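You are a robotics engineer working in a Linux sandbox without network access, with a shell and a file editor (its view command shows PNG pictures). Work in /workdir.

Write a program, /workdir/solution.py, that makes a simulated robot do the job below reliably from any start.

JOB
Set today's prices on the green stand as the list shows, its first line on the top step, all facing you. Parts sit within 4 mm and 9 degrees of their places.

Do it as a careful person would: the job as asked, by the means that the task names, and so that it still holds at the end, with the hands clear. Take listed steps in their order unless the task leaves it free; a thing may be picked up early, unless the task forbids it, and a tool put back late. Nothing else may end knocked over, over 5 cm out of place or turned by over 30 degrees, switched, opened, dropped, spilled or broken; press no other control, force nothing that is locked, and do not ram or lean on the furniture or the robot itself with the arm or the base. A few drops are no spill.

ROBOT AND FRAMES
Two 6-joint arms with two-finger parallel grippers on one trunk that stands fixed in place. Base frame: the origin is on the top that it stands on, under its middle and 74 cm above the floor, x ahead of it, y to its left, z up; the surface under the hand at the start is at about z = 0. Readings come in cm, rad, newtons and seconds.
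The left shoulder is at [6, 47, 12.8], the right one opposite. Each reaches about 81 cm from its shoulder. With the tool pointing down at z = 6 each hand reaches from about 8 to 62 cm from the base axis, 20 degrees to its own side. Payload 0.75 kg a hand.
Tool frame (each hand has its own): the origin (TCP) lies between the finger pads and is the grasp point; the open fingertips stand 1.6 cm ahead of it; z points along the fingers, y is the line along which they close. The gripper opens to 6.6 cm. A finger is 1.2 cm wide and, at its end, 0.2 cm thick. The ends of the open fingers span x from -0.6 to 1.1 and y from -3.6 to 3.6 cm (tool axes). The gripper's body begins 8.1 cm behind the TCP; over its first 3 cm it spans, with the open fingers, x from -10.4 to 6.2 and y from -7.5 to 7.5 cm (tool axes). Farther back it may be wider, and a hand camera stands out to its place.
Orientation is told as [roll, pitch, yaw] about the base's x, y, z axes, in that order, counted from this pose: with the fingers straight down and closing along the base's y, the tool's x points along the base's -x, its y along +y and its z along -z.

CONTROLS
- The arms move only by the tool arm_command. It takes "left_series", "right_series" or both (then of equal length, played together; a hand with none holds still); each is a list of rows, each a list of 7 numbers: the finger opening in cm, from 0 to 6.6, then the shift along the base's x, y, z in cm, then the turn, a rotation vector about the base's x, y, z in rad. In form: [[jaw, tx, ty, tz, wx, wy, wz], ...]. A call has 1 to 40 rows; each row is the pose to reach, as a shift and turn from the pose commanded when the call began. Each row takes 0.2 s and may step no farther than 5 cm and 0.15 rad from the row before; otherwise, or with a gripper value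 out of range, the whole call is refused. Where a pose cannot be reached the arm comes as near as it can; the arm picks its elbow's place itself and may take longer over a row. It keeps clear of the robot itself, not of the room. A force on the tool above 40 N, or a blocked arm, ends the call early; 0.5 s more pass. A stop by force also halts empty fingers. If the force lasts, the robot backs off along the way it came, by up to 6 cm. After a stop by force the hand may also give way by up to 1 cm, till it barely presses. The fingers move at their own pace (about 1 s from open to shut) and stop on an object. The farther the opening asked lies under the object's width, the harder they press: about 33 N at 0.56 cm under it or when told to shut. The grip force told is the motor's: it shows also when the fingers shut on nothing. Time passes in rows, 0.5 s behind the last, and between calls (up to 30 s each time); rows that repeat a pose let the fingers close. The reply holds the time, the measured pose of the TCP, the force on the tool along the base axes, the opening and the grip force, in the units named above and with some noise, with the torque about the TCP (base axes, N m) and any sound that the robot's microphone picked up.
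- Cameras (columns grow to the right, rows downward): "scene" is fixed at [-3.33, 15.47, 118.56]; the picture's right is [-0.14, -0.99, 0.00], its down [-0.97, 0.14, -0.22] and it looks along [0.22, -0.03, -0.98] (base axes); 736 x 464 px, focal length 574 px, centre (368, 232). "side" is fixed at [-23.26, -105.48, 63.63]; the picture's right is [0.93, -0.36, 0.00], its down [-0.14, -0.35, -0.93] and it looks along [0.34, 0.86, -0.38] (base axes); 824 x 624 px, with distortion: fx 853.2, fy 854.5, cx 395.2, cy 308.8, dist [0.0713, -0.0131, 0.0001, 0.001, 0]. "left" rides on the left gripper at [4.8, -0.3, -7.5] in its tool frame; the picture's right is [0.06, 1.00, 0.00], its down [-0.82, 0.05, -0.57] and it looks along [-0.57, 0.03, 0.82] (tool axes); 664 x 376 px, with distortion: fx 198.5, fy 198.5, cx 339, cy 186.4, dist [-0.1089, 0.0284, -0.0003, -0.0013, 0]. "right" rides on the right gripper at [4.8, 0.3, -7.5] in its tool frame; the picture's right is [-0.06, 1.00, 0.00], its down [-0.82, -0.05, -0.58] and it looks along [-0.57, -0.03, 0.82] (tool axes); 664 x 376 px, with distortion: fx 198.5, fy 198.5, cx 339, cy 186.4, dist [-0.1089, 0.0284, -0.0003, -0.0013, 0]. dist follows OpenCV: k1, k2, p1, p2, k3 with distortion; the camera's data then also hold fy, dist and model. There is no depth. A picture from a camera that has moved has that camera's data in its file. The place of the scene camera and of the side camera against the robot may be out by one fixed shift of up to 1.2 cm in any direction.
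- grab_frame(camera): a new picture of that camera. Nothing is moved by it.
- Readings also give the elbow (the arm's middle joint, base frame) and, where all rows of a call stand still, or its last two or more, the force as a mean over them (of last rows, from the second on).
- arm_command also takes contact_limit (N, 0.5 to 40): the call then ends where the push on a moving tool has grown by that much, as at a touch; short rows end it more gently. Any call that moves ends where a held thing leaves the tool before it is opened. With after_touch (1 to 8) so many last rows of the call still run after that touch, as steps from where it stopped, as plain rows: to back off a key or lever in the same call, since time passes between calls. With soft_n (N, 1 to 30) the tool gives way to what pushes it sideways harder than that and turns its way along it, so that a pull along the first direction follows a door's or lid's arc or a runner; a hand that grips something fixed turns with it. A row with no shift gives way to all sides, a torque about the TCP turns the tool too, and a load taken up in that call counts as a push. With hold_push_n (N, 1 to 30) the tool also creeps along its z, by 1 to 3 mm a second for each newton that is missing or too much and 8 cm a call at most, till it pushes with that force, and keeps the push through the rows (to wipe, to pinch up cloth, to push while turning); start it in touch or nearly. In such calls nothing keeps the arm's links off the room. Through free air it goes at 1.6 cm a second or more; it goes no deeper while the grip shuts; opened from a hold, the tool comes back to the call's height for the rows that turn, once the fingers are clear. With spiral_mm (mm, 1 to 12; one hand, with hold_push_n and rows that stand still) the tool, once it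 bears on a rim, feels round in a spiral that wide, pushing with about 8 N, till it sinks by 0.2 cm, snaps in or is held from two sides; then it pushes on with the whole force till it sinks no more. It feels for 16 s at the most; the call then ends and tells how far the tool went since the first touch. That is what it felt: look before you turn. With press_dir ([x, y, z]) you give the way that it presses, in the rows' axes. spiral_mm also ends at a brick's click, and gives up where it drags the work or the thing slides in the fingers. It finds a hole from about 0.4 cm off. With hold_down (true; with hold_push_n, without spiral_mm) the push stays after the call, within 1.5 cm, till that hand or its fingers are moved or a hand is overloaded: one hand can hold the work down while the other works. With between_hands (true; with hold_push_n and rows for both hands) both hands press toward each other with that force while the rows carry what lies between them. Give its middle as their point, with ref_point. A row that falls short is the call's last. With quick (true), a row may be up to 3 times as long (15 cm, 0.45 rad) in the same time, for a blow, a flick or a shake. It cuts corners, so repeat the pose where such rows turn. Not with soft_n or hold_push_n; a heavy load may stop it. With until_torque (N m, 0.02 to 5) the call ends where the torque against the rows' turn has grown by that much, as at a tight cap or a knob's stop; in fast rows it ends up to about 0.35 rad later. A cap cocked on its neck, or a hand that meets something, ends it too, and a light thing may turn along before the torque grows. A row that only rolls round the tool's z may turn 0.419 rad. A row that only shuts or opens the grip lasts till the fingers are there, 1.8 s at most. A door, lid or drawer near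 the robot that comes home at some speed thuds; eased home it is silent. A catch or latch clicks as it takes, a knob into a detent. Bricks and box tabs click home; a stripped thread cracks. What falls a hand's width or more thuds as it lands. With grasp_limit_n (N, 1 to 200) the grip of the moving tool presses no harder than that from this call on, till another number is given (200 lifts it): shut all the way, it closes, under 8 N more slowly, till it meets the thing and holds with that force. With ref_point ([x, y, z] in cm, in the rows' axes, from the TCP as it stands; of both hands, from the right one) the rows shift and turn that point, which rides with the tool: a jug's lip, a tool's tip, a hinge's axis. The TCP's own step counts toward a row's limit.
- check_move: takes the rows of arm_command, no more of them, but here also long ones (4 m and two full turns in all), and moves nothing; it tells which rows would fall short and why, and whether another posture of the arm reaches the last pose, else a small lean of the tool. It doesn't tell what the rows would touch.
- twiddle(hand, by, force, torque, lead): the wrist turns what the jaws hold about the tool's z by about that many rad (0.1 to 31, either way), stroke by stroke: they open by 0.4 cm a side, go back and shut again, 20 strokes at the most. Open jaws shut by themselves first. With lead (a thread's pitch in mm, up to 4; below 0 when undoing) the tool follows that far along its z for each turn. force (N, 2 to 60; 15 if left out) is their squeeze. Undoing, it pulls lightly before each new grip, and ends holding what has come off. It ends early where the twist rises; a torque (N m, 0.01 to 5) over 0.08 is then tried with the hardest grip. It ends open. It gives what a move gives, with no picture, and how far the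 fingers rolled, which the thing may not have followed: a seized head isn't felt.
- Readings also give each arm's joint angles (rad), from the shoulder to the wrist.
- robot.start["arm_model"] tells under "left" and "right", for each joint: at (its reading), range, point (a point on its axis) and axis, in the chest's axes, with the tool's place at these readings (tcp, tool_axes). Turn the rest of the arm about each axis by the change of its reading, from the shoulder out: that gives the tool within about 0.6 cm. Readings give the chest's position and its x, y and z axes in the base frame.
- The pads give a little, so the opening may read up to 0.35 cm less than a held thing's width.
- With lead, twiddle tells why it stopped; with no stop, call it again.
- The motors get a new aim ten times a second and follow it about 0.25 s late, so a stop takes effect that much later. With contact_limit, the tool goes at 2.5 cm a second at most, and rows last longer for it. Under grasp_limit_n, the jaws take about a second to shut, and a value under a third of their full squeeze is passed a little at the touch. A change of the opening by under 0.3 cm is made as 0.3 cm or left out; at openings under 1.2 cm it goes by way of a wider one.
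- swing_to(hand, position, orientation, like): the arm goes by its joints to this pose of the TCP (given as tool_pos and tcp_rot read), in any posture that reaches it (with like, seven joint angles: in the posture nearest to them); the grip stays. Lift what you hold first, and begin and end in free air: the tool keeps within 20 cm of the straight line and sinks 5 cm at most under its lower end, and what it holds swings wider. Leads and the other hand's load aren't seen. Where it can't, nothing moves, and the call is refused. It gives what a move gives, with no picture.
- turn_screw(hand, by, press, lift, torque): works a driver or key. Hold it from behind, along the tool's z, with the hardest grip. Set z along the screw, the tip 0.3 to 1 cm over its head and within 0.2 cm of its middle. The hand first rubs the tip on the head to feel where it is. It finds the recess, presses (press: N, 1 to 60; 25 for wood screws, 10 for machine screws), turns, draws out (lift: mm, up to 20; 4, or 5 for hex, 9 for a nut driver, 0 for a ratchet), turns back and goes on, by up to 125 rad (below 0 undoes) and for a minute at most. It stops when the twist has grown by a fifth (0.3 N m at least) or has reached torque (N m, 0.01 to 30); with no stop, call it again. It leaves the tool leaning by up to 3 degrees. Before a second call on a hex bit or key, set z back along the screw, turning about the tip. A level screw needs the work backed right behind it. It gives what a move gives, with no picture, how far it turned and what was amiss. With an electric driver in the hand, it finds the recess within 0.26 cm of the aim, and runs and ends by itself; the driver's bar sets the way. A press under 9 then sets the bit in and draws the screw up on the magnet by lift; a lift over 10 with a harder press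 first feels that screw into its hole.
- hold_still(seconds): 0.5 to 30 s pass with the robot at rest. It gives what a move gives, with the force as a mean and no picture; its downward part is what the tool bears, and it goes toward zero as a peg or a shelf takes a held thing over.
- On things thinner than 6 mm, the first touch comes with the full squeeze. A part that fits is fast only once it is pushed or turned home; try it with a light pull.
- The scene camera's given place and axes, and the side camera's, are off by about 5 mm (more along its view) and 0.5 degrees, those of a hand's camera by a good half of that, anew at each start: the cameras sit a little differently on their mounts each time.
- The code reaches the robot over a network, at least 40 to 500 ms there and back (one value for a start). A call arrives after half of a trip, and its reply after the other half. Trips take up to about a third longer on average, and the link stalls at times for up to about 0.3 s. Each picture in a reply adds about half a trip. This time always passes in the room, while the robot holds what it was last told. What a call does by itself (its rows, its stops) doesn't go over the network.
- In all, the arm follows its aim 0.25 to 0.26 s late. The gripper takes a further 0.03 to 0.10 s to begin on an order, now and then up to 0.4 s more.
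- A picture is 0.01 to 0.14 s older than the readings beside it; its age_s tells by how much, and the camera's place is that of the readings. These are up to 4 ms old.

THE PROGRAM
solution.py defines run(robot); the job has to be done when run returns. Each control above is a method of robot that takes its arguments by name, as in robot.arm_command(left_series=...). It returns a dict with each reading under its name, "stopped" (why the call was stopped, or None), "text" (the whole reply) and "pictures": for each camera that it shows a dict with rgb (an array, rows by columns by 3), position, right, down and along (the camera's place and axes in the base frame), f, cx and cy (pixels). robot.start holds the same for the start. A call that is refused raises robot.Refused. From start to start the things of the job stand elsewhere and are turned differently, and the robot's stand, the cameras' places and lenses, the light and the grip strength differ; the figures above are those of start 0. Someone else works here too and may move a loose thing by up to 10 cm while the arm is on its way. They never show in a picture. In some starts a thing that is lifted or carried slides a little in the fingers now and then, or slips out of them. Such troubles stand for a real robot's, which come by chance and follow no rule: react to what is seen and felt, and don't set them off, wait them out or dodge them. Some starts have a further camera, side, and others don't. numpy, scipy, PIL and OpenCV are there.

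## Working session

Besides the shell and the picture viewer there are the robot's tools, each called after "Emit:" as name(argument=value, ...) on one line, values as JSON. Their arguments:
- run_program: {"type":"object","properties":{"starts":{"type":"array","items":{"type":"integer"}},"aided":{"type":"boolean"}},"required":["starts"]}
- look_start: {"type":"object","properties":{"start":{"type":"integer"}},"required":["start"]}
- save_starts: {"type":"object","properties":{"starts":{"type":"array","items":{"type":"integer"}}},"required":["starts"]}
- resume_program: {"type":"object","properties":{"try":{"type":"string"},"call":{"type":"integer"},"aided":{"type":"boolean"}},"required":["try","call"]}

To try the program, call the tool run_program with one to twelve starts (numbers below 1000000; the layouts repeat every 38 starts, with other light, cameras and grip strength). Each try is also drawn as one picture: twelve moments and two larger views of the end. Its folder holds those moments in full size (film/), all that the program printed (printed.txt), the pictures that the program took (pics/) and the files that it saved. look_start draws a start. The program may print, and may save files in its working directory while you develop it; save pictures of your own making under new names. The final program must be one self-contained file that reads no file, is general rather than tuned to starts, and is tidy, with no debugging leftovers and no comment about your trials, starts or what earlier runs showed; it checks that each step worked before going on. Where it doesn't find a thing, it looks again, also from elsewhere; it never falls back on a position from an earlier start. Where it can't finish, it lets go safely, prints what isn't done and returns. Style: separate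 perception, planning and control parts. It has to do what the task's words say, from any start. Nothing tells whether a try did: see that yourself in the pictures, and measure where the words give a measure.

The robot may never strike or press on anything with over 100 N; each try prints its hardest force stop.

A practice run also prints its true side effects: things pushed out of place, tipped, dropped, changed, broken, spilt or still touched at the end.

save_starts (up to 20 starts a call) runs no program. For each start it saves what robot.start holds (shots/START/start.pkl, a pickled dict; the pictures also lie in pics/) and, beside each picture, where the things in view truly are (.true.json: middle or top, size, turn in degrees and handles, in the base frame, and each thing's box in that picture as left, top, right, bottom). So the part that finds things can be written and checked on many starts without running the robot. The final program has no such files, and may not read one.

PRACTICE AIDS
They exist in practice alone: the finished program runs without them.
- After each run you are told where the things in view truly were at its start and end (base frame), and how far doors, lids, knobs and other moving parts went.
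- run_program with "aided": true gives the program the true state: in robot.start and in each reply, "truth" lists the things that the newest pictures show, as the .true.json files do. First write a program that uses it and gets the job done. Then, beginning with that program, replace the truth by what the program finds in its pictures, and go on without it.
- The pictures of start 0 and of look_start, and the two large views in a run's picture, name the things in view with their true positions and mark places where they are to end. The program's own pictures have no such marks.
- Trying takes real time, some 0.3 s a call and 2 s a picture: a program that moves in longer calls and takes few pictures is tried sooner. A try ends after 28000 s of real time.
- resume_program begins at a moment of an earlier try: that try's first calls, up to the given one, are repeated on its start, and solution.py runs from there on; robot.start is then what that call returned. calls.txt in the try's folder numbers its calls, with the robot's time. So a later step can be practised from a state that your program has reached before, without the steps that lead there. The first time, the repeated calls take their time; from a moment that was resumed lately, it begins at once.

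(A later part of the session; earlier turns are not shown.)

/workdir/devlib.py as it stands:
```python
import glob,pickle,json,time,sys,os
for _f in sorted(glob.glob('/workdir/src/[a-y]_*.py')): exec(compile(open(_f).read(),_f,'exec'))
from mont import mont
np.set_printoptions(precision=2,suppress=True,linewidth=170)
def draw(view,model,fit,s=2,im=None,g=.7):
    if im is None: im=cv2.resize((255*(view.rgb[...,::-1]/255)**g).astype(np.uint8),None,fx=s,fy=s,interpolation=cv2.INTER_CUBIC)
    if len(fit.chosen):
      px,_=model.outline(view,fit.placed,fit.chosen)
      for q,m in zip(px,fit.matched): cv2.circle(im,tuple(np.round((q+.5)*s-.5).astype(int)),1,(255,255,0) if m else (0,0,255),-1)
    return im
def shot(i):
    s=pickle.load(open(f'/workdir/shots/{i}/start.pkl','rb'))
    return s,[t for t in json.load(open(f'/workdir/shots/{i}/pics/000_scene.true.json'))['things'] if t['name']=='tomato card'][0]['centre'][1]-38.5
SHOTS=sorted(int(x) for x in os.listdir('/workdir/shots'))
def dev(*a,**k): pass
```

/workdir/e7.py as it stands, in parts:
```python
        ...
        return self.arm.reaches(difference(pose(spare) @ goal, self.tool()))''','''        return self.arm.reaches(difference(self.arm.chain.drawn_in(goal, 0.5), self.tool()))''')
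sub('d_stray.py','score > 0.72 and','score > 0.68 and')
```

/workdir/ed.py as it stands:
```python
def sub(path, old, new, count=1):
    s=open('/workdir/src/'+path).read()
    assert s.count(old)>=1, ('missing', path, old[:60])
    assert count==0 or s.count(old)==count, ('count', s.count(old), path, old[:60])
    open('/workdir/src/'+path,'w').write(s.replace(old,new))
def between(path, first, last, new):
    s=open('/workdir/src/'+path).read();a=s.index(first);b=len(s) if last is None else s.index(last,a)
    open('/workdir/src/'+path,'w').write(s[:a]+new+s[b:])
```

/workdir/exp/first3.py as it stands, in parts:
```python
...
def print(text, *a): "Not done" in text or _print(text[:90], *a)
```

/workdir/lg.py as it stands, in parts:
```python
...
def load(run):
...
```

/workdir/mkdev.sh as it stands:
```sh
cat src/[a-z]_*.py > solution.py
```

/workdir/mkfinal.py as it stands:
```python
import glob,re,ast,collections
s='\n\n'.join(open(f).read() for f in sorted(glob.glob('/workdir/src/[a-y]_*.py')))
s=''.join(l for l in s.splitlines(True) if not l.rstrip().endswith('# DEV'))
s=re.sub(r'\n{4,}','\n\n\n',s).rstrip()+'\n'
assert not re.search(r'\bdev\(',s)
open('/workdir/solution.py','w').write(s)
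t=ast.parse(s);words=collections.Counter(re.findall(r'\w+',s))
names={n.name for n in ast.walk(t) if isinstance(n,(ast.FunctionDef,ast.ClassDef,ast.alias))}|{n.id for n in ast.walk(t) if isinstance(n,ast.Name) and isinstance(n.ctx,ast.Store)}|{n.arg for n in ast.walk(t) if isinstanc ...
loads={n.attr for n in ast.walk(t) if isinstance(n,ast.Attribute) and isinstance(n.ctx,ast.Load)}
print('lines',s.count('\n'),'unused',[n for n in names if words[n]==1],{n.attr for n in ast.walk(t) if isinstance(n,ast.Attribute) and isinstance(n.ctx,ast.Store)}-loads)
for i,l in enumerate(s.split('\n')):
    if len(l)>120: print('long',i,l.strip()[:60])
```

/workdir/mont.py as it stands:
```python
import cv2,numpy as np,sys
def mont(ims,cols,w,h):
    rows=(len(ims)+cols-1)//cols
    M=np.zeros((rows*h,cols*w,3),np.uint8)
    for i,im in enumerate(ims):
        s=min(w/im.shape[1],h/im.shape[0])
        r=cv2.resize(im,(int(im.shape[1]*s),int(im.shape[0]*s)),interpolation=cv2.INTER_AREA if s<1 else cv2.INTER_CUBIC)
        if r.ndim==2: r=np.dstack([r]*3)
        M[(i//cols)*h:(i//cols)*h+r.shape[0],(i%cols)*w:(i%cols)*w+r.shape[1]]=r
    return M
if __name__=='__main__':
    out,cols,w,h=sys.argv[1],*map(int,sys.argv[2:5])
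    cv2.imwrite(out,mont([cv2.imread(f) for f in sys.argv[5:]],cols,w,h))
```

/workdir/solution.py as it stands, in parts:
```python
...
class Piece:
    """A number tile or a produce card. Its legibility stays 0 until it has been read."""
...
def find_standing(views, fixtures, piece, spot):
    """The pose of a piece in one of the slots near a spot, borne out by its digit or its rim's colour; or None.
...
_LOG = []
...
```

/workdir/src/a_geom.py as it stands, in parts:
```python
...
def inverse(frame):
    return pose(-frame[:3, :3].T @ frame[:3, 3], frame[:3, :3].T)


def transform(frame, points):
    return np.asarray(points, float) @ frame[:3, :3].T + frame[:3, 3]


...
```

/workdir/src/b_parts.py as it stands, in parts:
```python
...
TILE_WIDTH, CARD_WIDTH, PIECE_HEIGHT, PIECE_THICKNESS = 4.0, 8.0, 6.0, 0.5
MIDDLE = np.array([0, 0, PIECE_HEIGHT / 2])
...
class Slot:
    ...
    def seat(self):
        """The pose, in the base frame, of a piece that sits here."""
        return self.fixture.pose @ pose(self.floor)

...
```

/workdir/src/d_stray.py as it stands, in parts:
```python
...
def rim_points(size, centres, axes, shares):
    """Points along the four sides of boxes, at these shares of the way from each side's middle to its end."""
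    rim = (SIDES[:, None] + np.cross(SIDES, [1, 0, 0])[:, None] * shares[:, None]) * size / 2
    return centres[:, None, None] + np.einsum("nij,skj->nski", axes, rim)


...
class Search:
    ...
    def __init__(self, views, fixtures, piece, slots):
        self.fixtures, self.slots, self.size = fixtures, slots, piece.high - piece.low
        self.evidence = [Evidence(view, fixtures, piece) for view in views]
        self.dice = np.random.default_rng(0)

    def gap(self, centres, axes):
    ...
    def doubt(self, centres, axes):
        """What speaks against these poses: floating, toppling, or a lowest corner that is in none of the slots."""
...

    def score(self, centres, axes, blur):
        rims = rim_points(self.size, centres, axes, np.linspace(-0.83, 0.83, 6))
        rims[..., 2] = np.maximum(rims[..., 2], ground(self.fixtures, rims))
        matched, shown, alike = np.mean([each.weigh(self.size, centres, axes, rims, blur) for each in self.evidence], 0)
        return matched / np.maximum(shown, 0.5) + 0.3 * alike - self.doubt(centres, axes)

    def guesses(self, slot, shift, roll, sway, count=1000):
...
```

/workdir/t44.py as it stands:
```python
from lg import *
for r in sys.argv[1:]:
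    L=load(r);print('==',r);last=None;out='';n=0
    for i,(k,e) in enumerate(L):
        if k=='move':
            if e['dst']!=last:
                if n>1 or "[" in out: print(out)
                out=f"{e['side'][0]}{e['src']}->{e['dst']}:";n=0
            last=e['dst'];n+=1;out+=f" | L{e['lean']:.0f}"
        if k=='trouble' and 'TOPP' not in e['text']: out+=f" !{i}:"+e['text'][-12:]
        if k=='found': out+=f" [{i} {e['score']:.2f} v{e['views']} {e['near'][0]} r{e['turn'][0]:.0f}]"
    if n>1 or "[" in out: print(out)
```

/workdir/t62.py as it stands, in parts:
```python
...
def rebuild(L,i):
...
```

Emit:
run_program(starts=[381,411,391,382], aided=true)

```text
start 381: the program ran to its end; ended at 1383 s after 952 calls; force stops 0; side effects: none; picture: runs/028_start381/film.png
truly, at the start (base frame, cm): tomato card middle [26.2, 43.5, 5.7], turned -90.0 degrees; number one tile middle [21.0, 36.5, 4.5], turned -90.0 degrees; number two tile middle [15.8, -11.5, 3.3], turned -90.0 degrees; number five tile middle [21.0, 31.5, 4.5], turned -90.0 degrees; aubergine card middle [26.2, -23.5, 5.7], turned -90.0 degrees; number one tile middle [21.0, -11.5, 4.5], turned -90.0 degrees; number four tile middle [15.8, 36.5, 3.3], turned -90.0 degrees; number zero tile middle [15.8, 31.5, 3.3], turned -90.0 degrees; carrot card middle [21.0, 43.5, 4.5], turned -90.0 degrees; number zero tile middle [15.8, -16.5, 3.3], turned -90.0 degrees; number seven tile middle [31.4, -16.5, 6.9], turned -90.0 degrees; number five tile middle [26.2, -11.5, 5.7], turned -90.0 degrees; lime card middle [21.0, -23.5, 4.5], turned -90.0 degrees; number zero tile middle [26.2, -16.5, 5.7], turned -90.0 degrees; number eight tile middle [26.2, 36.5, 5.7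], turned -90.0 degrees; number zero tile middle [31.4, -11.5, 6.9], turned -90.0 degrees
truly, at the end (base frame, cm): tomato card middle [31.8, 18.5, 10.0], turned -90.0 degrees; number one tile middle [31.8, 10.5, 10.0], turned -90.0 degrees; number two tile middle [31.8, 4.9, 10.0], turned -90.0 degrees; number five tile middle [21.5, -0.4, 5.6], turned -90.0 degrees; aubergine card middle [26.6, 18.5, 7.8], turned -90.0 degrees; number one tile middle [26.6, 10.5, 7.8], turned -90.0 degrees; number four tile middle [26.6, 5.0, 7.8], turned -90.0 degrees; number zero tile middle [17.8, 26.3, 2.0], turned -131.0 degrees; carrot card middle [21.4, 18.5, 5.6], turned -90.0 degrees; number zero tile middle [16.2, -0.3, 3.4], turned -90.0 degrees; number seven tile middle [21.4, 4.9, 5.6], turned -90.0 degrees; number five tile middle [31.8, -0.3, 10.0], turned -90.0 degrees; lime card middle [16.2, 18.6, 3.4], turned -90.0 degrees; number zero tile middle [16.2, 10.6, 3.4], turned -90.0 degrees; number eight tile middle [16.3, 4.8, 3.4], turned -90.0 degrees; number zero tile middle [26.6, -0.2, 7.8], turned -90.0 degrees
A step failed: slot 2 of step 1 of the green stand is out of reach with the piece held as it is.
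A step failed: the piece is not seen to sit in slot 4 of step 1 of the green stand.
A step failed: the piece is not seen to sit in slot 4 of step 2 of the green stand.
A step failed: the left arm was stopped: stopped in row 11 (left hand): the held thing left the tool; the commanded pose is now the measured one.
A step failed: the lost piece is not seen standing where the fingers could take it.
A step failed: the right hand does not get to its place at the green stand.
A step failed: the piece is not seen to sit in slot 4 of step 3 of the green stand.
A step failed: the right hand does not get to its place at the green stand.
A step failed: the piece is not seen to sit in slot 2 of step 4 of the green stand.
Not done: slot 2 of step 2 of the green stand is empty.
cpu 216

start 411: the program ran to its end; ended at 1627 s after 1106 calls; force stops 0; side effects: none; picture: runs/028_start411/film.png
truly, at the start (base frame, cm): tomato card middle [26.2, 28.5, 5.7], turned -90.0 degrees; number one tile middle [21.0, 21.5, 4.5], turned -90.0 degrees; number two tile middle [15.8, -26.5, 3.3], turned -90.0 degrees; number five tile middle [21.0, 16.5, 4.5], turned -90.0 degrees; aubergine card middle [26.2, -38.5, 5.7], turned -90.0 degrees; number one tile middle [21.0, -26.5, 4.5], turned -90.0 degrees; number four tile middle [15.8, 21.5, 3.3], turned -90.0 degrees; number zero tile middle [15.8, 16.5, 3.3], turned -90.0 degrees; carrot card middle [21.0, 28.5, 4.5], turned -90.0 degrees; number zero tile middle [15.8, -31.5, 3.3], turned -90.0 degrees; number seven tile middle [31.4, -31.5, 6.9], turned -90.0 degrees; number five tile middle [26.2, -26.5, 5.7], turned -90.0 degrees; lime card middle [21.0, -38.5, 4.5], turned -90.0 degrees; number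 zero tile middle [26.2, -31.5, 5.7], turned -90.0 degrees; number eight tile middle [26.2, 21.5, 5.7], turned -90.0 degrees; number zero tile middle [31.4, -26.5, 6.9], turned -90.0 degrees
truly, at the end (base frame, cm): tomato card middle [31.7, 3.5, 10.0], turned -90.0 degrees; number one tile middle [26.6, -4.5, 7.8], turned -90.0 degrees; number two tile middle [31.7, -10.0, 10.0], turned -90.0 degrees; number five tile middle [21.4, -15.3, 5.6], turned -90.0 degrees; aubergine card middle [26.6, 3.4, 7.8], turned -90.0 degrees; number one tile middle [31.8, -4.4, 10.0], turned -90.0 degrees; number four tile middle [26.5, -10.1, 7.8], turned -90.0 degrees; number zero tile middle [16.2, -4.6, 3.4], turned -90.0 degrees; carrot card middle [21.4, 3.5, 5.6], turned -90.0 degrees; number zero tile middle [26.6, -15.3, 7.8], turned -90.0 degrees; number seven tile middle [21.4, -10.2, 5.6], turned -90.0 degrees; number five tile middle [31.8, -15.3, 10.0], turned -90.0 degrees; lime card middle [16.2, 3.5, 3.4], turned -90.0 degrees; number zero tile middle [16.2, -15.2, 3.4], turned -90.0 degrees; number eight tile middle [16.2, -10.2, 3.4], turned -90.0 degrees; number zero tile middle [21.4, -4.5, 5.6], turned -90.0 degrees
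A step failed: the piece is not seen to sit in slot 2 of step 1 of the green stand.
A step failed: the piece is not seen to sit in slot 4 of step 1 of the green stand.
A step failed: the piece is not seen to sit in slot 4 of step 2 of the green stand.
A step failed: slot 4 of step 2 of the green stand is out of reach with the piece held as it is.
A step failed: the piece is not seen to sit in slot 2 of step 2 of the green stand.
A step failed: the piece is not seen to sit in slot 2 of step 3 of the green stand.
A step failed: slot 2 of step 3 of the green stand is out of reach with the piece held as it is.
A step failed: the piece is not seen to sit in slot 4 of step 3 of the green stand.
A step failed: the piece is not seen to sit in slot 2 of step 4 of the green stand.
A step failed: the piece is not seen to sit in slot 4 of step 4 of the green stand.
The prices are set.
cpu 255

start 391: the program ran to its end; ended at 1296 s after 802 calls; force stops 0; side effects: none; picture: runs/028_start391/film.png
truly, at the start (base frame, cm): tomato card middle [26.2, 33.5, 5.7], turned -90.0 degrees; number one tile middle [21.0, 26.5, 4.5], turned -90.0 degrees; number two tile middle [15.8, -21.5, 3.3], turned -90.0 degrees; number five tile middle [21.0, 21.5, 4.5], turned -90.0 degrees; aubergine card middle [26.2, -33.5, 5.7], turned -90.0 degrees; number one tile middle [21.0, -21.5, 4.5], turned -90.0 degrees; number four tile middle [15.8, 26.5, 3.3], turned -90.0 degrees; number zero tile middle [15.8, 21.5, 3.3], turned -90.0 degrees; carrot card middle [21.0, 33.5, 4.5], turned -90.0 degrees; number zero tile middle [15.8, -26.5, 3.3], turned -90.0 degrees; number seven tile middle [31.4, -26.5, 6.9], turned -90.0 degrees; number five tile middle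 [26.2, -21.5, 5.7], turned -90.0 degrees; lime card middle [21.0, -33.5, 4.5], turned -90.0 degrees; number zero tile middle [26.2, -26.5, 5.7], turned -90.0 degrees; number eight tile middle [26.2, 26.5, 5.7], turned -90.0 degrees; number zero tile middle [31.4, -21.5, 6.9], turned -90.0 degrees
truly, at the end (base frame, cm): tomato card middle [31.8, 8.4, 10.0], turned -90.0 degrees; number one tile middle [31.7, 0.5, 10.0], turned -90.0 degrees; number two tile middle [31.7, -5.1, 10.0], turned -90.0 degrees; number five tile middle [21.6, -10.3, 5.6], turned -90.0 degrees; aubergine card middle [26.6, 8.5, 7.8], turned -90.0 degrees; number one tile middle [26.5, 0.4, 7.8], turned -90.0 degrees; number four tile middle [26.5, -5.0, 7.8], turned -90.0 degrees; number zero tile middle [21.4, 0.4, 5.6], turned -90.0 degrees; carrot card middle [21.4, 8.4, 5.6], turned -90.0 degrees; number zero tile middle [16.3, -10.2, 3.4], turned -90.0 degrees; number seven tile middle [21.4, -5.2, 5.6], turned -90.0 degrees; number five tile middle [31.8, -10.3, 10.0], turned -90.0 degrees; lime card middle [16.2, 8.5, 3.4], turned -90.0 degrees; number zero tile middle [16.2, 0.5, 3.4], turned -90.0 degrees; number eight tile middle [16.2, -5.1, 3.4], turned -90.0 degrees; number zero tile middle [26.6, -10.3, 7.8], turned -90.0 degrees
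A step failed: the piece is not seen to sit in slot 4 of step 1 of the green stand.
A step failed: the piece is not seen to sit in slot 4 of step 2 of the green stand.
A step failed: the piece is not seen to sit in slot 2 of step 2 of the green stand.
A step failed: the right hand does not get to its place at the green stand.
A step failed: the piece is not seen to sit in slot 4 of step 3 of the green stand.
A step failed: the piece is not seen to sit in slot 2 of step 4 of the green stand.
The prices are set.
cpu 161

start 382: the program ran to its end; ended at 1636 s after 1055 calls; force stops 0; side effects: none; picture: runs/028_start382/film.png
truly, at the start (base frame, cm): tomato card middle [26.2, 38.5, 5.7], turned -90.0 degrees; number one tile middle [21.0, 31.5, 4.5], turned -90.0 degrees; number two tile middle [15.8, -16.5, 3.3], turned -90.0 degrees; number five tile middle [21.0, 26.5, 4.5], turned -90.0 degrees; aubergine card middle [26.2, -28.5, 5.7], turned -90.0 degrees; number one tile middle [21.0, -16.5, 4.5], turned -90.0 degrees; number four tile middle [15.8, 31.5, 3.3], turned -90.0 degrees; number zero tile middle [15.8, 26.5, 3.3], turned -90.0 degrees; carrot card middle [21.0, 38.5, 4.5], turned -90.0 degrees; number zero tile middle [15.8, -21.5, 3.3], turned -90.0 degrees; number seven tile middle [31.4, -21.5, 6.9], turned -90.0 degrees; number five tile middle [26.2, -16.5, 5.7], turned -90.0 degrees; lime card middle [21.0, -28.5, 4.5], turned -90.0 degrees; number zero tile middle [26.2, -21.5, 5.7], turned -90.0 degrees; number eight tile middle [26.2, 31.5, 5.7], turned -90.0 degrees; number zero tile middle [31.4, -16.5, 6.9], turned -90.0 degrees
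truly, at the end (base frame, cm): tomato card middle [31.7, 13.6, 10.0], turned -90.0 degrees; number one tile middle [31.7, 5.5, 10.0], turned -90.0 degrees; number two tile middle [31.8, 0.0, 10.0], turned -90.0 degrees; number five tile middle [21.4, -5.4, 5.6], turned -90.0 degrees; aubergine card middle [26.6, 13.5, 7.8], turned -90.0 degrees; number one tile middle [26.6, 5.5, 7.8], turned -90.0 degrees; number four tile middle [26.6, -0.1, 7.8], turned -90.0 degrees; number zero tile middle [21.5, 5.4, 5.6], turned -90.0 degrees; carrot card middle [21.6, 13.6, 5.6], turned -90.0 degrees; number zero tile middle [16.2, -5.2, 3.4], turned -90.0 degrees; number seven tile middle [21.4, 0.0, 5.6], turned -90.0 degrees; number five tile middle [31.8, -5.3, 10.0], turned -90.0 degrees; lime card middle [16.2, 13.5, 3.4], turned -90.0 degrees; number zero tile middle [16.4, 5.5, 3.4], turned -90.0 degrees; number eight tile middle [16.2, 0.0, 3.4], turned -90.0 degrees; number zero tile middle [26.5, -5.3, 7.8], turned -90.0 degrees
A step failed: slot 2 of step 1 of the green stand is out of reach with the piece held as it is.
A step failed: the piece is not seen to sit in slot 4 of step 1 of the green stand.
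A step failed: the piece is not seen to sit in slot 4 of step 2 of the green stand.
A step failed: the piece is not seen to sit in slot 2 of step 2 of the green stand.
A step failed: the piece is not seen to sit in slot 1 of step 2 of the green stand.
A step failed: the right hand does not get to its place at the green stand.
A step failed: the piece is not seen to sit in slot 4 of step 3 of the green stand.
A step failed: the piece is not seen to sit in slot 2 of step 4 of the green stand.
A step failed: the piece is not seen to sit in slot 4 of step 4 of the green stand.
The prices are set.
cpu 235
```

View /workdir/runs/028_start381/film.png

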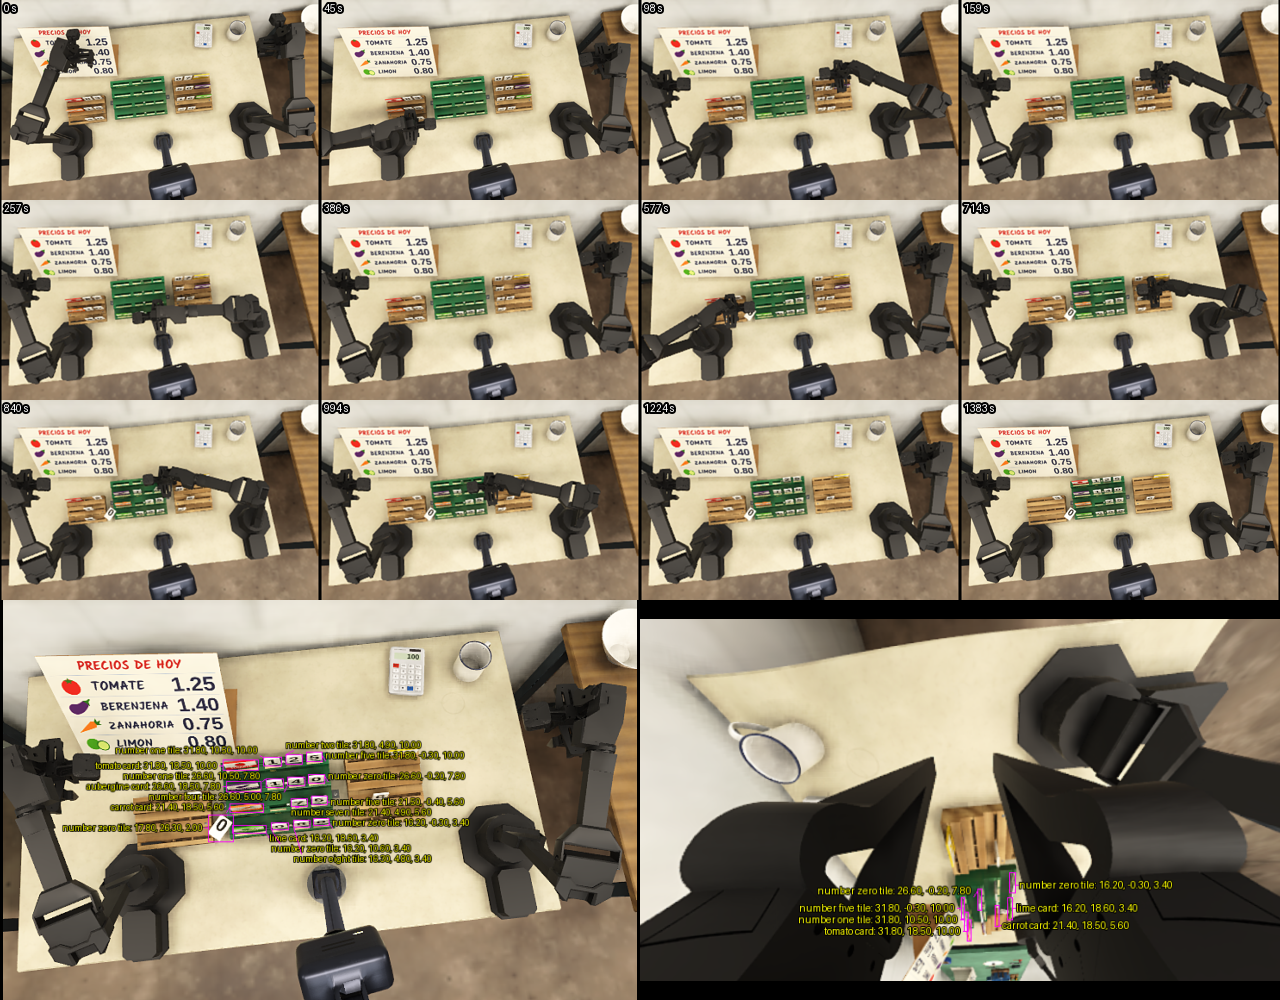

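```bash
cd /workdir && python t44.py 028_start381 028_start411 028_start391 028_start382; grep -l "left the tool\|has left the" runs/*/printed.txt; ls runs | wc -l
```

```text
== 028_start381
r(2, 1)->(0, 1): | L18 !172:eld as it is [240 0.95 v4 r r1] | L18 [357 0.86 v4 g r2]
r(0, 1)->(0, 3): | L6 !454: green stand [470 0.94 v4 g r11] | L6 [576 0.89 v4 g r0]
l(1, 0)->(1, 3): | L6 !817: green stand [833 0.90 v4 g r-10] | L6 [925 0.88 v4 g r-0]
l(0, 0)->(1, 1): | L6 !952:measured one [968 0.57 v4 g r34] [981 0.49 v4 l r-59] [994 0.41 v4 l r48] !995:ould take it
r(1, 0)->(2, 1): | L33 !1220: green stand [1316 0.95 v4 r r0] | L33 [1422 0.91 v4 g r-1]
r(3, 0)->(2, 3): | L6 !1524: green stand [1540 0.90 v4 g r63] | L-23 [1653 0.95 v4 g r34] | L10 [1766 0.87 v4 g r-0]
r(2, 0)->(3, 3): | L15 !2024: green stand [2085 0.91 v4 r r1] | L15 [2198 0.84 v4 g r-1]
l(1, 1)->(3, 1): | L6 !2289: green stand [2305 0.83 v4 g r11] | L6 [2411 0.84 v4 g r-0]
== 028_start411
l(0, 0)->(0, 1): | L6 !319: green stand [335 0.89 v4 g r-11] | L6 [441 0.85 v4 g r-0]
r(2, 1)->(0, 3): | L6 !652: green stand [668 0.88 v4 g r11] | L6 [760 0.81 v4 g r0] | L10 [859 0.84 v4 g r0]
l(1, 0)->(1, 3): | L36 !964: green stand [980 0.87 v4 g r-65] | L-25 !1017:eld as it is [1084 0.83 v4 l r-1] | L40 [1200 0.89 v4 g r-0]
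r(3, 0)->(1, 1): | L6 !1375: green stand [1391 0.88 v4 g r13] | L6 [1504 0.85 v4 g r-0]
l(1, 1)->(2, 1): | L18 !1767: green stand [1783 0.91 v4 g r-64] | L-25 !1815:eld as it is [1882 0.86 v4 l r-0] | L19 [1993 0.79 v4 g r-2]
r(0, 1)->(2, 3): | L6 !2157: green stand [2173 0.90 v4 g r12] | L6 [2272 0.86 v4 g r0]
r(1, 0)->(3, 1): | L6 !2485: green stand [2501 0.88 v4 g r13] | L6 [2593 0.86 v4 g r2]
r(2, 0)->(3, 3): | L6 !2785: green stand [2801 0.88 v4 g r-18] | L7 [2893 0.67 v4 g r-48] [2906 0.64 v4 g r-49] [2919 0.77 v4 g r3]
== 028_start391
r(0, 1)->(0, 3): | L6 !408: green stand [424 0.91 v4 g r12] | L6 [530 0.85 v4 g r-1]
l(1, 0)->(1, 3): | L24 !634: green stand [650 0.84 v4 g r-1]
l(0, 0)->(1, 1): | L6 !733: green stand [749 0.84 v4 g r11] | L6 [862 0.86 v4 g r-1]
r(1, 0)->(2, 1): | L9 !1259: green stand [1327 0.91 v4 r r0] | L6 [1419 0.89 v4 g r1]
r(3, 0)->(2, 3): | L6 !1520: green stand [1536 0.92 v4 g r13] | L6 [1635 0.86 v4 g r-1]
l(1, 1)->(3, 1): | L15 !1726: green stand [1742 0.83 v4 g r11] | L15 [1863 0.87 v4 g r-1]
== 028_start382
r(2, 1)->(0, 1): | L6 !176:eld as it is [244 0.89 v4 r r2] | L6 [350 0.91 v4 g r0]
r(0, 1)->(0, 3): | L6 !556: green stand [572 0.89 v4 g r65] | L-25 [684 0.90 v4 g r12] | L10 [783 0.87 v4 g r-0]
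l(1, 0)->(1, 3): | L12 !867: green stand [883 0.89 v4 g r-10] | L12 [982 0.86 v4 g r-0]
l(0, 0)->(1, 1): | L6 !1155: green stand [1171 0.86 v4 g r12] | L6 [1275 0.90 v4 g r-1]
l(1, 2)->(1, 0): | L12 !1364: green stand [1380 0.79 v4 g r-3]
r(1, 0)->(2, 1): | L21 !1535: green stand [1596 0.94 v4 r r0] | L21 [1702 0.92 v4 g r-0]
r(3, 0)->(2, 3): | L6 !1896: green stand [1912 0.91 v4 g r64] | L-25 [2011 0.90 v4 g r12] | L10 [2131 0.88 v4 g r-0]
l(1, 1)->(3, 1): | L6 !2303: green stand [2319 0.85 v4 g r12] | L6 [2430 0.76 v4 g r-2]
r(2, 0)->(3, 3): | L6 !2528: green stand [2544 0.87 v4 g r-19] | L8 [2683 0.85 v4 g r1]
runs/007_start1/printed.txt
runs/012_start18/printed.txt
runs/012_start61/printed.txt
runs/016_start112/printed.txt
runs/018_start183/printed.txt
runs/019_start202/printed.txt
runs/025_start301/printed.txt
runs/028_start381/printed.txt
162
```

```bash
cd /workdir && cat slipout.py; python lg.py 028_start381 926 956 | cut -c1-170; for r in 007_start1 012_start18 012_start61 016_start112 018_start183 019_start202; do echo == $r; ls runs/$r | tr '\n' ' '; grep -h "left the\|Not done" runs/$r/printed.txt | cut -c1-150 | head -3; done
```

```text
from lg import *
for r in sys.argv[1:]:
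    L=load(r);i=[i for i,(k,e) in enumerate(L) if k=='trouble'][0];n=0
    for j,(k,e) in enumerate(L[:i+25]):
        if k=='move': n+=1;mv=e
        if j<i-9: continue
        if k=='arm_command':
            rp=e['reply'];s=mv['side'];print(j,'move#',n,rp['time_s'],rp[s+'_tool_pos'],rp[s+'_gripper_width'],rp[s+'_finger_force'],rp[s+'_wrist_force'],len(list(e['args'].values())[0]))
            if rp['stopped']: print(np.round(list(e['args'].values())[0],2)[:,:4].tolist());print(rp['text'][:300]); print([l for l in rp['text'].split('\n') if 'sound' in l])
        elif k in('rack','trouble','move'): print(j,k,line(k,e))
        elif k=='grab_frame': print(j,k,e['args'])
926 move side=left src=(0, 0) dst=(1, 1) lean=6.0
929 look l left ra n240 0.95 jump[-0.04  0.04 -0.10 |  0.6  -0.1  -0.2] sp24
931 grasp inward=0.0
932 steer [-0.09  0.03 -4.82 |  0.2   0.1   0.3]
934 nudge w 6 69 128 0 -190 5 | m 6 72 132 7 -203 7 | s 6 25 0 0 -21 5 | p 3 14 10 7 12 3
936 look l left ra n170 0.89 jump[ 0.08  0.06  0.06 |  0.2  -0.1   0.5] sp24
937 steer [-0.01  0.06  0.13 |  0.0  -0.0  -0.8]
938 steer [-0.01  0.06 -3.27 |  0.0  -0.0  -0.8]
940 nudge w 0 76 76 3 -150 -20 | m 7 73 75 2 -148 -23 | s 0 0 0 0 0 -5 | p 3 14 10 7 12 3
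942 look l left ra n129 0.89 jump[ 0.05  0.05 -0.04 |  0.1  -0.2   0.3] sp8
943 steer [-0.01  0.01 -0.07 | -0.0   0.4   0.2]
945 gripped opening=0.38
947 look l left ra n105 0.88 jump[ 0.00 -0.02 -0.02 |  0.3  -0.0   0.1] sp8
949 nudge w -4 -55 -49 0 103 0 | m -14 -59 -52 1 112 -4 | s -6 -25 -18 0 21 0 | p 3 14 10 7 12 3
950 askew roll=0.22
951 arm_command stopped in row 11 (left hand): the held thing left the tool; the commanded pose is now the measured one
952 trouble text=the left arm was stopped: stopped in row 11 (left hand): the held thing left the tool; the commanded pose is now the measured one
955 nudge w 1 -21 -98 0 118 -4 | m -2 -26 -92 2 117 -12 | s 0 -25 0 0 0 -5 | p 3 14 10 7 12 3
== 007_start1
calls.txt film film.png log.pkl pics printed.txt solution.py the piece has left the right hand
== 012_start18
calls.txt film film.png log.pkl pics printed.txt solution.py Trying again, as the left arm was stopped: stopped in row 7 (left hand): the held thing left the tool; the commanded pose is now the measured one.
Not done: slot 2 of step 4 of the green stand is empty.
== 012_start61
calls.txt film film.png log.pkl pics printed.txt solution.py Trying again, as the right arm was stopped: stopped in row 6 (right hand): the held thing left the tool; the commanded pose is now the measured one.
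Not done: slot 2 of step 4 of the green stand is empty.
== 016_start112
calls.txt film film.png log.pkl pics printed.txt solution.py A step failed: the left arm was stopped: stopped in row 7 (left hand): the held thing left the tool; the commanded pose is now the measured one.
Not done: slot 2 of step 4 of the green stand is empty.
== 018_start183
calls.txt film film.png log.pkl pics printed.txt solution.py A step failed: the right arm was stopped: stopped in row 6 (right hand): the held thing left the tool; the commanded pose is now the measured one.
== 019_start202
calls.txt film film.png pics printed.txt solution.py A step failed: the left arm was stopped: stopped in row 7 (left hand): the held thing left the tool; the commanded pose is now the measured one.
Not done: slot 2 of step 4 of the green stand is empty.
```

```bash
cd /workdir && python - <<'E'
from lg import *
for r in ['012_start18','012_start61','016_start112','018_start183','028_start381']:
    L=load(r)
    for i,(k,e) in enumerate(L):
        if k=='move': mv=e
        if k=='arm_command' and e['reply']['stopped'] and 'left the tool' in e['reply']['stopped']:
            s=mv['side'];print('==',r,mv['side'],mv['src'],mv['dst'],sum(k=='move' for k,_ in L[:i]))
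            cs=[(j,x) for j,(kk,x) in enumerate(L[:i+1]) if kk=='arm_command'][-3:]
            for j,x in cs:
                rp=x['reply'];rows=np.array(list(x['args'].values())[0])
                print(j,rp['time_s'],rp[s+'_tool_pos'],rp[s+'_gripper_width'],rp[s+'_finger_force'],len(rows),(rp['stopped'] or '')[:20])
            print(np.round(rows[:13,1:4],1).tolist())
E
grep -n "left the tool" -B3 runs/019_start202/calls.txt | cut -c1-200
```

```text
== 012_start18 left (1, 1) (3, 1) 14
1327 599.0 [20.68, 30.95, 6.81] 0.39 32.7 4 
1331 601.2 [20.65, 31.08, 8.9] 0.39 32.2 7 
1333 603.0 [20.76, 30.96, 20.17] 0.0 25.1 22 stopped in row 7 (le
[[-0.0, 0.0, 0.8], [-0.0, 0.0, 2.9], [-0.1, 0.1, 5.7], [-0.1, 0.1, 8.4], [-0.1, 0.1, 10.5], [-0.2, 0.2, 11.4], [-0.0, -0.2, 11.4], [0.4, -1.1, 11.4], [1.0, -2.6, 11.4], [1.8, -4.4, 11.4], [2.7, -6.6, 11.4], [3.7, -9.0, 11.4], [4.8, -11.6, 11.4]]
== 012_start61 right (1, 0) (2, 1) 10
951 426.2 [21.21, -11.89, 7.11] 0.38 32.8 4 
955 428.7 [21.2, -11.7, 9.9] 0.38 33.0 8 
957 430.9 [21.23, -10.93, 18.59] 0.0 26.3 17 stopped in row 6 (ri
[[-0.0, -0.0, 1.2], [-0.2, -0.1, 3.9], [-0.3, -0.1, 6.5], [-0.3, -0.2, 7.7], [-0.2, 0.3, 7.7], [0.1, 1.4, 7.7], [0.6, 3.2, 7.7], [1.1, 5.5, 7.8], [1.8, 8.0, 7.8], [2.5, 10.7, 7.8], [3.2, 13.4, 7.9], [3.8, 16.0, 7.9], [4.4, 18.2, 7.9]]
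== 016_start112 left (1, 1) (3, 1) 15
1231 586.2 [20.85, 36.08, 6.65] 0.41 24.4 4 
1235 588.5 [21.21, 36.16, 9.14] 0.41 24.1 7 
1237 590.4 [21.2, 36.0, 19.88] 0.0 19.1 22 stopped in row 7 (le
[[-0.0, -0.0, 0.8], [-0.1, -0.0, 2.8], [-0.1, -0.0, 5.4], [-0.2, -0.0, 8.0], [-0.3, -0.0, 10.0], [-0.3, -0.0, 10.8], [-0.2, -0.4, 10.8], [0.2, -1.3, 10.8], [0.8, -2.7, 10.8], [1.6, -4.6, 10.8], [2.5, -6.8, 10.8], [3.4, -9.2, 10.8], [4.5, -11.7, 10.8]]
== 018_start183 right (1, 2) (0, 0) 3
549 313.2 [16.28, 2.57, 14.89] 0.4 28.9 5 
556 317.4 [16.24, 2.57, 8.73] 0.4 29.0 14 
564 320.1 [16.26, 2.48, 7.94] 0.0 22.4 6 stopped in row 6 (ri
[[-0.0, -0.0, -0.0], [0.0, -0.0, -0.3], [0.0, -0.1, -0.6], [0.0, -0.1, -0.9], [0.0, -0.1, -0.9], [0.0, -0.1, -0.9]]
== 028_start381 left (0, 0) (1, 1) 10
944 552.5 [15.9, 30.97, 5.74] 0.38 33.3 4 
948 554.7 [16.02, 31.06, 8.15] 0.38 32.5 7 
951 558.1 [18.96, 19.55, 16.42] 0.0 25.8 17 stopped in row 11 (l
[[0.0, 0.0, 1.2], [0.0, 0.1, 3.9], [0.0, 0.2, 6.7], [0.0, 0.2, 7.9], [0.1, -0.2, 7.9], [0.4, -1.4, 7.9], [0.9, -3.2, 7.9], [1.4, -5.5, 7.9], [2.0, -8.1, 7.9], [2.7, -10.9, 7.9], [3.3, -13.6, 7.9], [4.0, -16.2, 7.9], [4.5, -18.5, 7.9]]
```

```bash
cd /workdir && python t62.py 028_start411 2893 | sort -r | head -7; python lg.py 028_start411 2868 2894 look found trouble | cut -c1-150
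```

```text
['slot 4 of step 4 of the green stand', 'slot 1 of step 4 of the right rack', 'slot 1 of step 3 of the right rack'] [ 31.78 -14.93  10.12]
0.65 0.0 [ 31.5  -12.57  10.62] [131.88  -0.18  -3.31]
0.65 0.0 [ 31.5  -12.57  10.62] [-48.08   2.7   -0.15]
0.62 0.0 [ 31.57 -12.95  10.52] [136.63  -1.9   -4.53]
0.62 0.0 [ 31.57 -12.95  10.52] [-43.29   3.62  -1.52]
0.62 0.0 [ 31.56 -14.93   9.89] [178.    -1.8   -5.43]
0.62 0.0 [ 31.56 -14.93   9.89] [-1.9   3.5  -1.16]
2871 look r green s n186 0.97 jump[-0.01 -0.03  0.02 | -0.1  -0.1  -0.0] sp8
2883 look r green s n334 0.81 jump[ 0.04 -0.06 -0.03 |  0.2   0.0  -0.0] sp8
2886 look r green s n375 0.75 jump[ 0.03  0.04 -0.02 | -0.0   0.1   0.0] sp8
2889 look r green s n312 0.82 jump[ 0.00  0.04  0.05 | -0.0  -0.2   0.0] sp8
2892 look r green s n167 0.62 jump[ 0.10 -0.03 -0.04 |  0.1   0.3   0.1] sp8
2893 found score=0.67 known=0 centre=[ 31.5  -12.57  10.62] turn=[-48.08   2.7   -0.15] spot=[ 31.78 -14.93  10.12] near=green stand views=4
```

View /workdir/v/a.png

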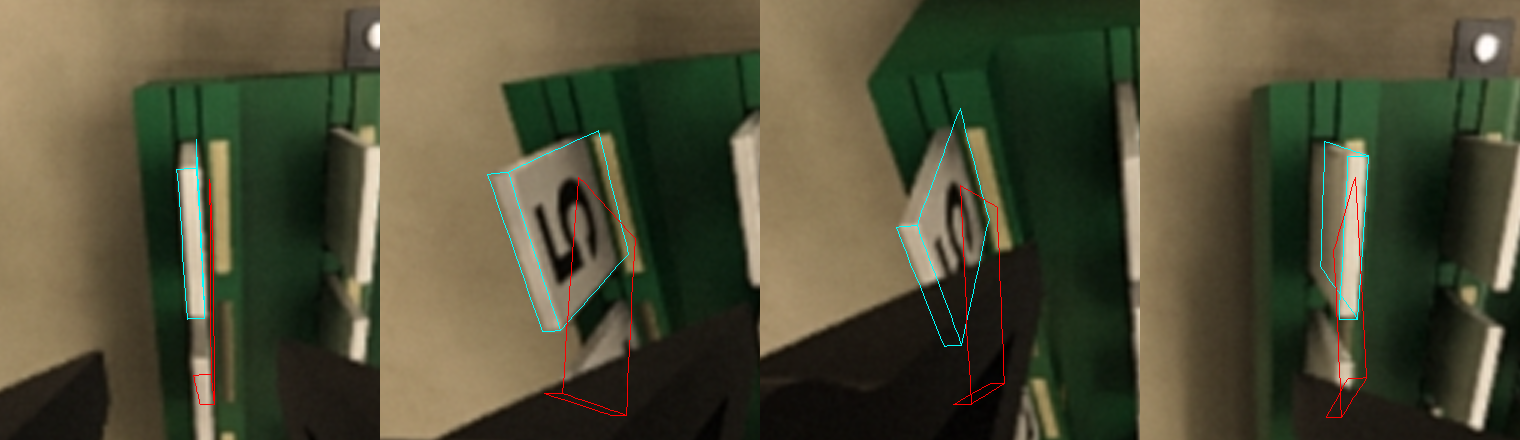

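```bash
cd /workdir && sed -n '/^def read_tile/,/^def read_slot/p;/^def tile_sits/,/^$/p' src/e_read.py; sed -n '/^class Slot/,/^class Fixture/p' src/b_parts.py; nproc
```

```text
def read_tile(view, placed):
    """The digit on a tile at this pose in the camera's frame, and how well it matches."""
    across, down = np.moveaxis(GLYPH_GRID * DIGIT_HEIGHT, -1, 0)
    face = np.stack([np.full_like(across, -PIECE_THICKNESS / 2), -across, DIGIT_MIDDLE - down], -1)
    pixels = view.project(transform(placed, face))
    facing = -unit(inverse(placed)[:3, 3] - [0, 0, DIGIT_MIDDLE])[0]
    if facing < 0.17 or view.shows(pixels, 0).mean() < 0.93:
        return None, 0.0
    return read_digit(darkness(view.colours(pixels), 11))


def tile_sits(view, slot, tile):
def tile_sits(view, slot, tile):
    """Whether a view from the front shows a tile's digit upright and where it is when the tile is seated."""
    """Whether a view from the front shows a tile's digit upright and where it is when the tile is seated."""
    digit, legibility = read_tile(view, inverse(view.pose) @ slot.seat())
    digit, legibility = read_tile(view, inverse(view.pose) @ slot.seat())
    dev("sits", digit=digit, wanted=tile.digit, legibility=legibility)  # DEV
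    dev("sits", digit=digit, wanted=tile.digit, legibility=legibility)  # DEV
    return digit == tile.digit and legibility > WELL_READ
    return digit == tile.digit and legibility > WELL_READ



def bare_colour(view, fixture):
    """The colour that the tops of a fixture's steps have in a view."""
    placed = inverse(view.pose) @ fixture.pose
    spots = np.array([slot.mouth + [x, y, 0] for slot in fixture.slots for x in (-1.1, 1.1) for y in (-1.5, 0, 1.5)])
    eye = inverse(placed)[:3, 3]
    in_sight = fixture.model().cast(eye, unit(spots - eye))[0] > np.linalg.norm(spots - eye, axis=1) - 0.1
    return view.median_colour(transform(placed, spots[in_sight]))


def read_card(view, slot):
    """Note a card by its rim's colour, as seen from above. A slot is empty if its dark mouth and bare wood show."""
    placed, top = inverse(view.pose) @ slot.seat(), Piece(CARD_WIDTH).top()
    eye = inverse(placed)[:3, 3] - [0, 0, PIECE_HEIGHT]
    rim, mouth = (view.median_colour(transform(placed, top - [0, 0, drop])) for drop in (0, PIECE_HEIGHT - slot.depth))
    wood = bare_colour(view, slot.fixture)
    if any(colour is None for colour in (rim, mouth, wood)) or abs(eye[0]) > 0.5 * eye[2]:
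        return
    unlike_rack = np.linalg.norm(chroma(rim) - np.linspace(chroma(WHITE), chroma(wood), 10), axis=1).min()
    dev("rim", colour=rim, apart=float(unlike_rack), mouth=float(mouth.sum() / wood.sum()), row=slot.row, name=slot.fixture.name)  # DEV
    empty = unlike_rack < 0.25 and mouth.sum() < 0.95 * wood.sum()
    slot.note(None if empty else Piece(CARD_WIDTH, rim, legibility=1.0), trust=1.0)


def read_slot(view, slot):
class Slot:
    """A pocket that holds one piece upright.

    offset is the piece's pose against its seat, and trust tells how far its edges may serve as landmarks.
    """

    def __init__(self, fixture, row, column, mouth, width, depth):
        self.fixture, self.row, self.column = fixture, row, column
        self.mouth, self.width, self.depth = np.array(mouth, float), width, depth
        self.floor = self.mouth - [0, 0, depth]
        self.note(None)

    def note(self, piece, trust=0.0, offset=np.eye(4)):
        self.piece, self.trust, self.offset = piece, trust, offset

    def __str__(self):
        return f"slot {self.column + 1} of step {self.row + 1} of the {self.fixture.name}"

    def seat(self):
        """The pose, in the base frame, of a piece that sits here."""
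        return self.fixture.pose @ pose(self.floor)

    def is_seated(self):
        away = difference(self.offset @ pose(MIDDLE), pose(MIDDLE))
        return self.piece is not None and np.all(np.abs(away) < [0.4, 0.25, 0.25, 0.06, 0.15, 0.1])

    def opening(self):
        half = np.array([SLOT_GAP / 2, self.width / 2 + SLOT_END_PLAY, 0.005])
        shade = 0.22 * np.array(self.fixture.colour)
        return self.mouth - half, self.mouth + half, shade, shade, 0.5


class Fixture:
2
```

```bash
cd /workdir && cat > t82.py <<'E'
"""replay all 'found' entries with the current source: t82.py TAG PART"""
from t62 import *
import solution,time
tag,part=sys.argv[1],int(sys.argv[2]);out={};n=0
for d in sorted(glob.glob('runs/02[3-8]*')):
    if not os.path.exists(d+'/log.pkl'): continue
    r=os.path.basename(d);L=load(r)
    for i,(k,e) in enumerate(L):
        if k!='found': continue
        if r<'024' and i%3: continue
        n+=1
        if n%2!=part: continue
        try: fx,views=rebuild(L,i)
        except Exception as x: continue
        p=e['piece'];piece=Piece(p['width'],p['colour'],p['digit'])
        solution._LOG.clear();find_standing(views,fx,piece,e['spot']);f=[x for kk,x in solution._LOG if kk=='found'][-1]
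        out[r,i]=dict(score=f['score'],centre=f['centre'],turn=f['turn'],logged=(e['score'],e['centre'],e['turn']))
pickle.dump(out,open(f'fr_{tag}{part}.pkl','wb'));print(len(out))
E
cat > t83.py <<'E'
import pickle,sys,numpy as np
def ld(t): return {**pickle.load(open(f'fr_{t}0.pkl','rb')),**pickle.load(open(f'fr_{t}1.pkl','rb'))}
a,b=ld(sys.argv[1]),ld(sys.argv[2])
for k in sorted(a):
    x,y=a[k],b[k]
    if np.linalg.norm(x['centre']-y['centre'])>.3 or min(x['score'],y['score'])<.75 or abs(x['score']-y['score'])>.05:
        print(*k,'%.2f'%x['score'],np.round(x['centre'],1),np.round(x['turn']),'-> %.2f'%y['score'],np.round(y['centre'],1),np.round(y['turn']))
print(len(a))
E
head -12 devlib.py; sh mkdev.sh; export OMP_NUM_THREADS=1 OPENBLAS_NUM_THREADS=1; time (python t82.py old 0 & python t82.py old 1; wait)
```

```text
import glob,pickle,json,time,sys,os
for _f in sorted(glob.glob('/workdir/src/[a-y]_*.py')): exec(compile(open(_f).read(),_f,'exec'))
from mont import mont
np.set_printoptions(precision=2,suppress=True,linewidth=170)
def draw(view,model,fit,s=2,im=None,g=.7):
    if im is None: im=cv2.resize((255*(view.rgb[...,::-1]/255)**g).astype(np.uint8),None,fx=s,fy=s,interpolation=cv2.INTER_CUBIC)
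    if len(fit.chosen):
      px,_=model.outline(view,fit.placed,fit.chosen)
      for q,m in zip(px,fit.matched): cv2.circle(im,tuple(np.round((q+.5)*s-.5).astype(int)),1,(255,255,0) if m else (0,0,255),-1)
    return im
def shot(i):
    s=pickle.load(open(f'/workdir/shots/{i}/start.pkl','rb'))Traceback (most recent call last):
  File "/workdir/t82.py", line 16, in <module>
    solution._LOG.clear();find_standing(views,fx,piece,e['spot']);f=[x for kk,x in solution._LOG if kk=='found'][-1]
                                                                    ~~~~~~~~~~~~~~~~~~~~~~~~~~~~~~~~~~~~~~~~~~~~^^^^
IndexError: list index out of range
Traceback (most recent call last):
  File "/workdir/t82.py", line 16, in <module>
    solution._LOG.clear();find_standing(views,fx,piece,e['spot']);f=[x for kk,x in solution._LOG if kk=='found'][-1]
                                                                    ~~~~~~~~~~~~~~~~~~~~~~~~~~~~~~~~~~~~~~~~~~~~^^^^
IndexError: list index out of range

real	0m5.866s
user	0m10.154s
sys	0m0.570s
```

```bash
cd /workdir && sed -i 's/^import solution,time/import devlib,time\nLOG=[];devlib.dev=lambda k,**d:LOG.append((k,d))/; s/solution\._LOG/LOG/g' t82.py; export OMP_NUM_THREADS=1 OPENBLAS_NUM_THREADS=1; time (python t82.py old 0 & python t82.py old 1; wait)
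```

```text
60
60
real	4m38.277s
user	7m50.028s
sys	0m10.756s
```

```bash
cd /workdir && python - <<'E'
from ed import sub
sub('d_stray.py','''        self.dice = np.random.default_rng(0)
''','''        self.neighbours = [other for slot in slots for other in slot.fixture.slots
                           if other.piece and other.row == slot.row and abs(other.column - slot.column) == 1]
        self.dice = np.random.default_rng(0)
''')
sub('d_stray.py','''    def score(self, centres, axes, blur):
        rims = rim_points(self.size, centres, axes, np.linspace(-0.83, 0.83, 6))
''','''    def overlap(self, rims):
        """The share of each rim's points that would lie inside a neighbouring piece."""
        apart = [np.abs(transform(inverse(slot.seat()), rims) - MIDDLE) - [0, slot.width / 2, PIECE_HEIGHT / 2]
                 for slot in self.neighbours]
        return sum(np.all(each < [0.6, -0.6, -0.3], -1).mean((1, 2)) for each in apart)

    def score(self, centres, axes, blur):
        rims = rim_points(self.size, centres, axes, np.linspace(-0.83, 0.83, 6))
''')
sub('d_stray.py','''+ 0.3 * alike - self.doubt(centres, axes)
''','''+ 0.3 * alike - self.doubt(centres, axes) - self.overlap(rims)
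''')
E
export OMP_NUM_THREADS=1 OPENBLAS_NUM_THREADS=1; time (python t82.py new 0 & python t82.py new 1; wait); python t83.py old new
```

```text
60
60
024_start150 995 0.71 [27.4 10.4  8.3] [50.  1. -1.] -> 0.71 [27.4 10.4  8.3] [50.  1. -1.]
027_start381 941 0.62 [25.   7.8  8.1] [-9.  0.  1.] -> 0.62 [25.   7.8  8.1] [-9.  0.  1.]
027_start381 954 0.50 [ 19.2 -17.4   4.7] [59.  1.  1.] -> 0.42 [ 24.  -21.9   6.3] [ 48. -12.   5.]
027_start381 967 0.43 [24.6 -3.6  8.1] [-51.  -5.  -2.] -> 0.43 [24.6 -3.6  8.1] [-51.  -5.  -2.]
028_start381 968 0.57 [22.1 17.   6. ] [34.  2. -0.] -> 0.57 [22.1 17.   6. ] [34.  2. -0.]
028_start381 981 0.49 [15.9 34.   3.5] [-59.   1.  -1.] -> 0.41 [15.8 28.8  4.1] [36. -5. 14.]
028_start381 994 0.41 [21.2 16.7  6.2] [48. -7.  5.] -> 0.41 [21.2 16.7  6.2] [48. -7.  5.]
028_start411 2893 0.67 [ 31.5 -12.6  10.6] [-48.   3.  -0.] -> 0.66 [ 31.6 -14.9   9.9] [-2.  3. -1.]
028_start411 2906 0.64 [ 31.6 -12.5  10.6] [-49.   3.   0.] -> 0.64 [ 31.6 -14.9  10. ] [3. 2. 0.]
120
real	3m51.938s
user	7m24.818s
sys	0m11.165s
```

```bash
cd /workdir && python mkfinal.py && python -c "import solution" && grep -n -i "dev\b\|truth\|pickle\|open(" solution.py | head; sed -n 1,25p solution.py; cp solution.py final_v3.py
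```

```text
lines 1688 unused ['__str__', 'numpy', 'run'] set()
"""Sets the prices of the list on the green stand.

The fixed cameras find the stand and the two racks; the list, the tiles and the cards are read from
pictures. Each piece is then pinched by its faces and lowered into its slot, while the hand's own camera
measures the hand against the rack or the stand, and the piece against the fingers.
"""

import contextlib
import copy
import itertools

import cv2
import numpy as np
from scipy.ndimage import gaussian_filter1d, maximum_filter1d
from scipy.optimize import linear_sum_assignment
from scipy.spatial.transform import Rotation


# =============================================================================
# Geometry (cm, rad; a pose is a 4 x 4 matrix)
# =============================================================================

def turn(vector):
    return Rotation.from_rotvec(vector).as_matrix()
```

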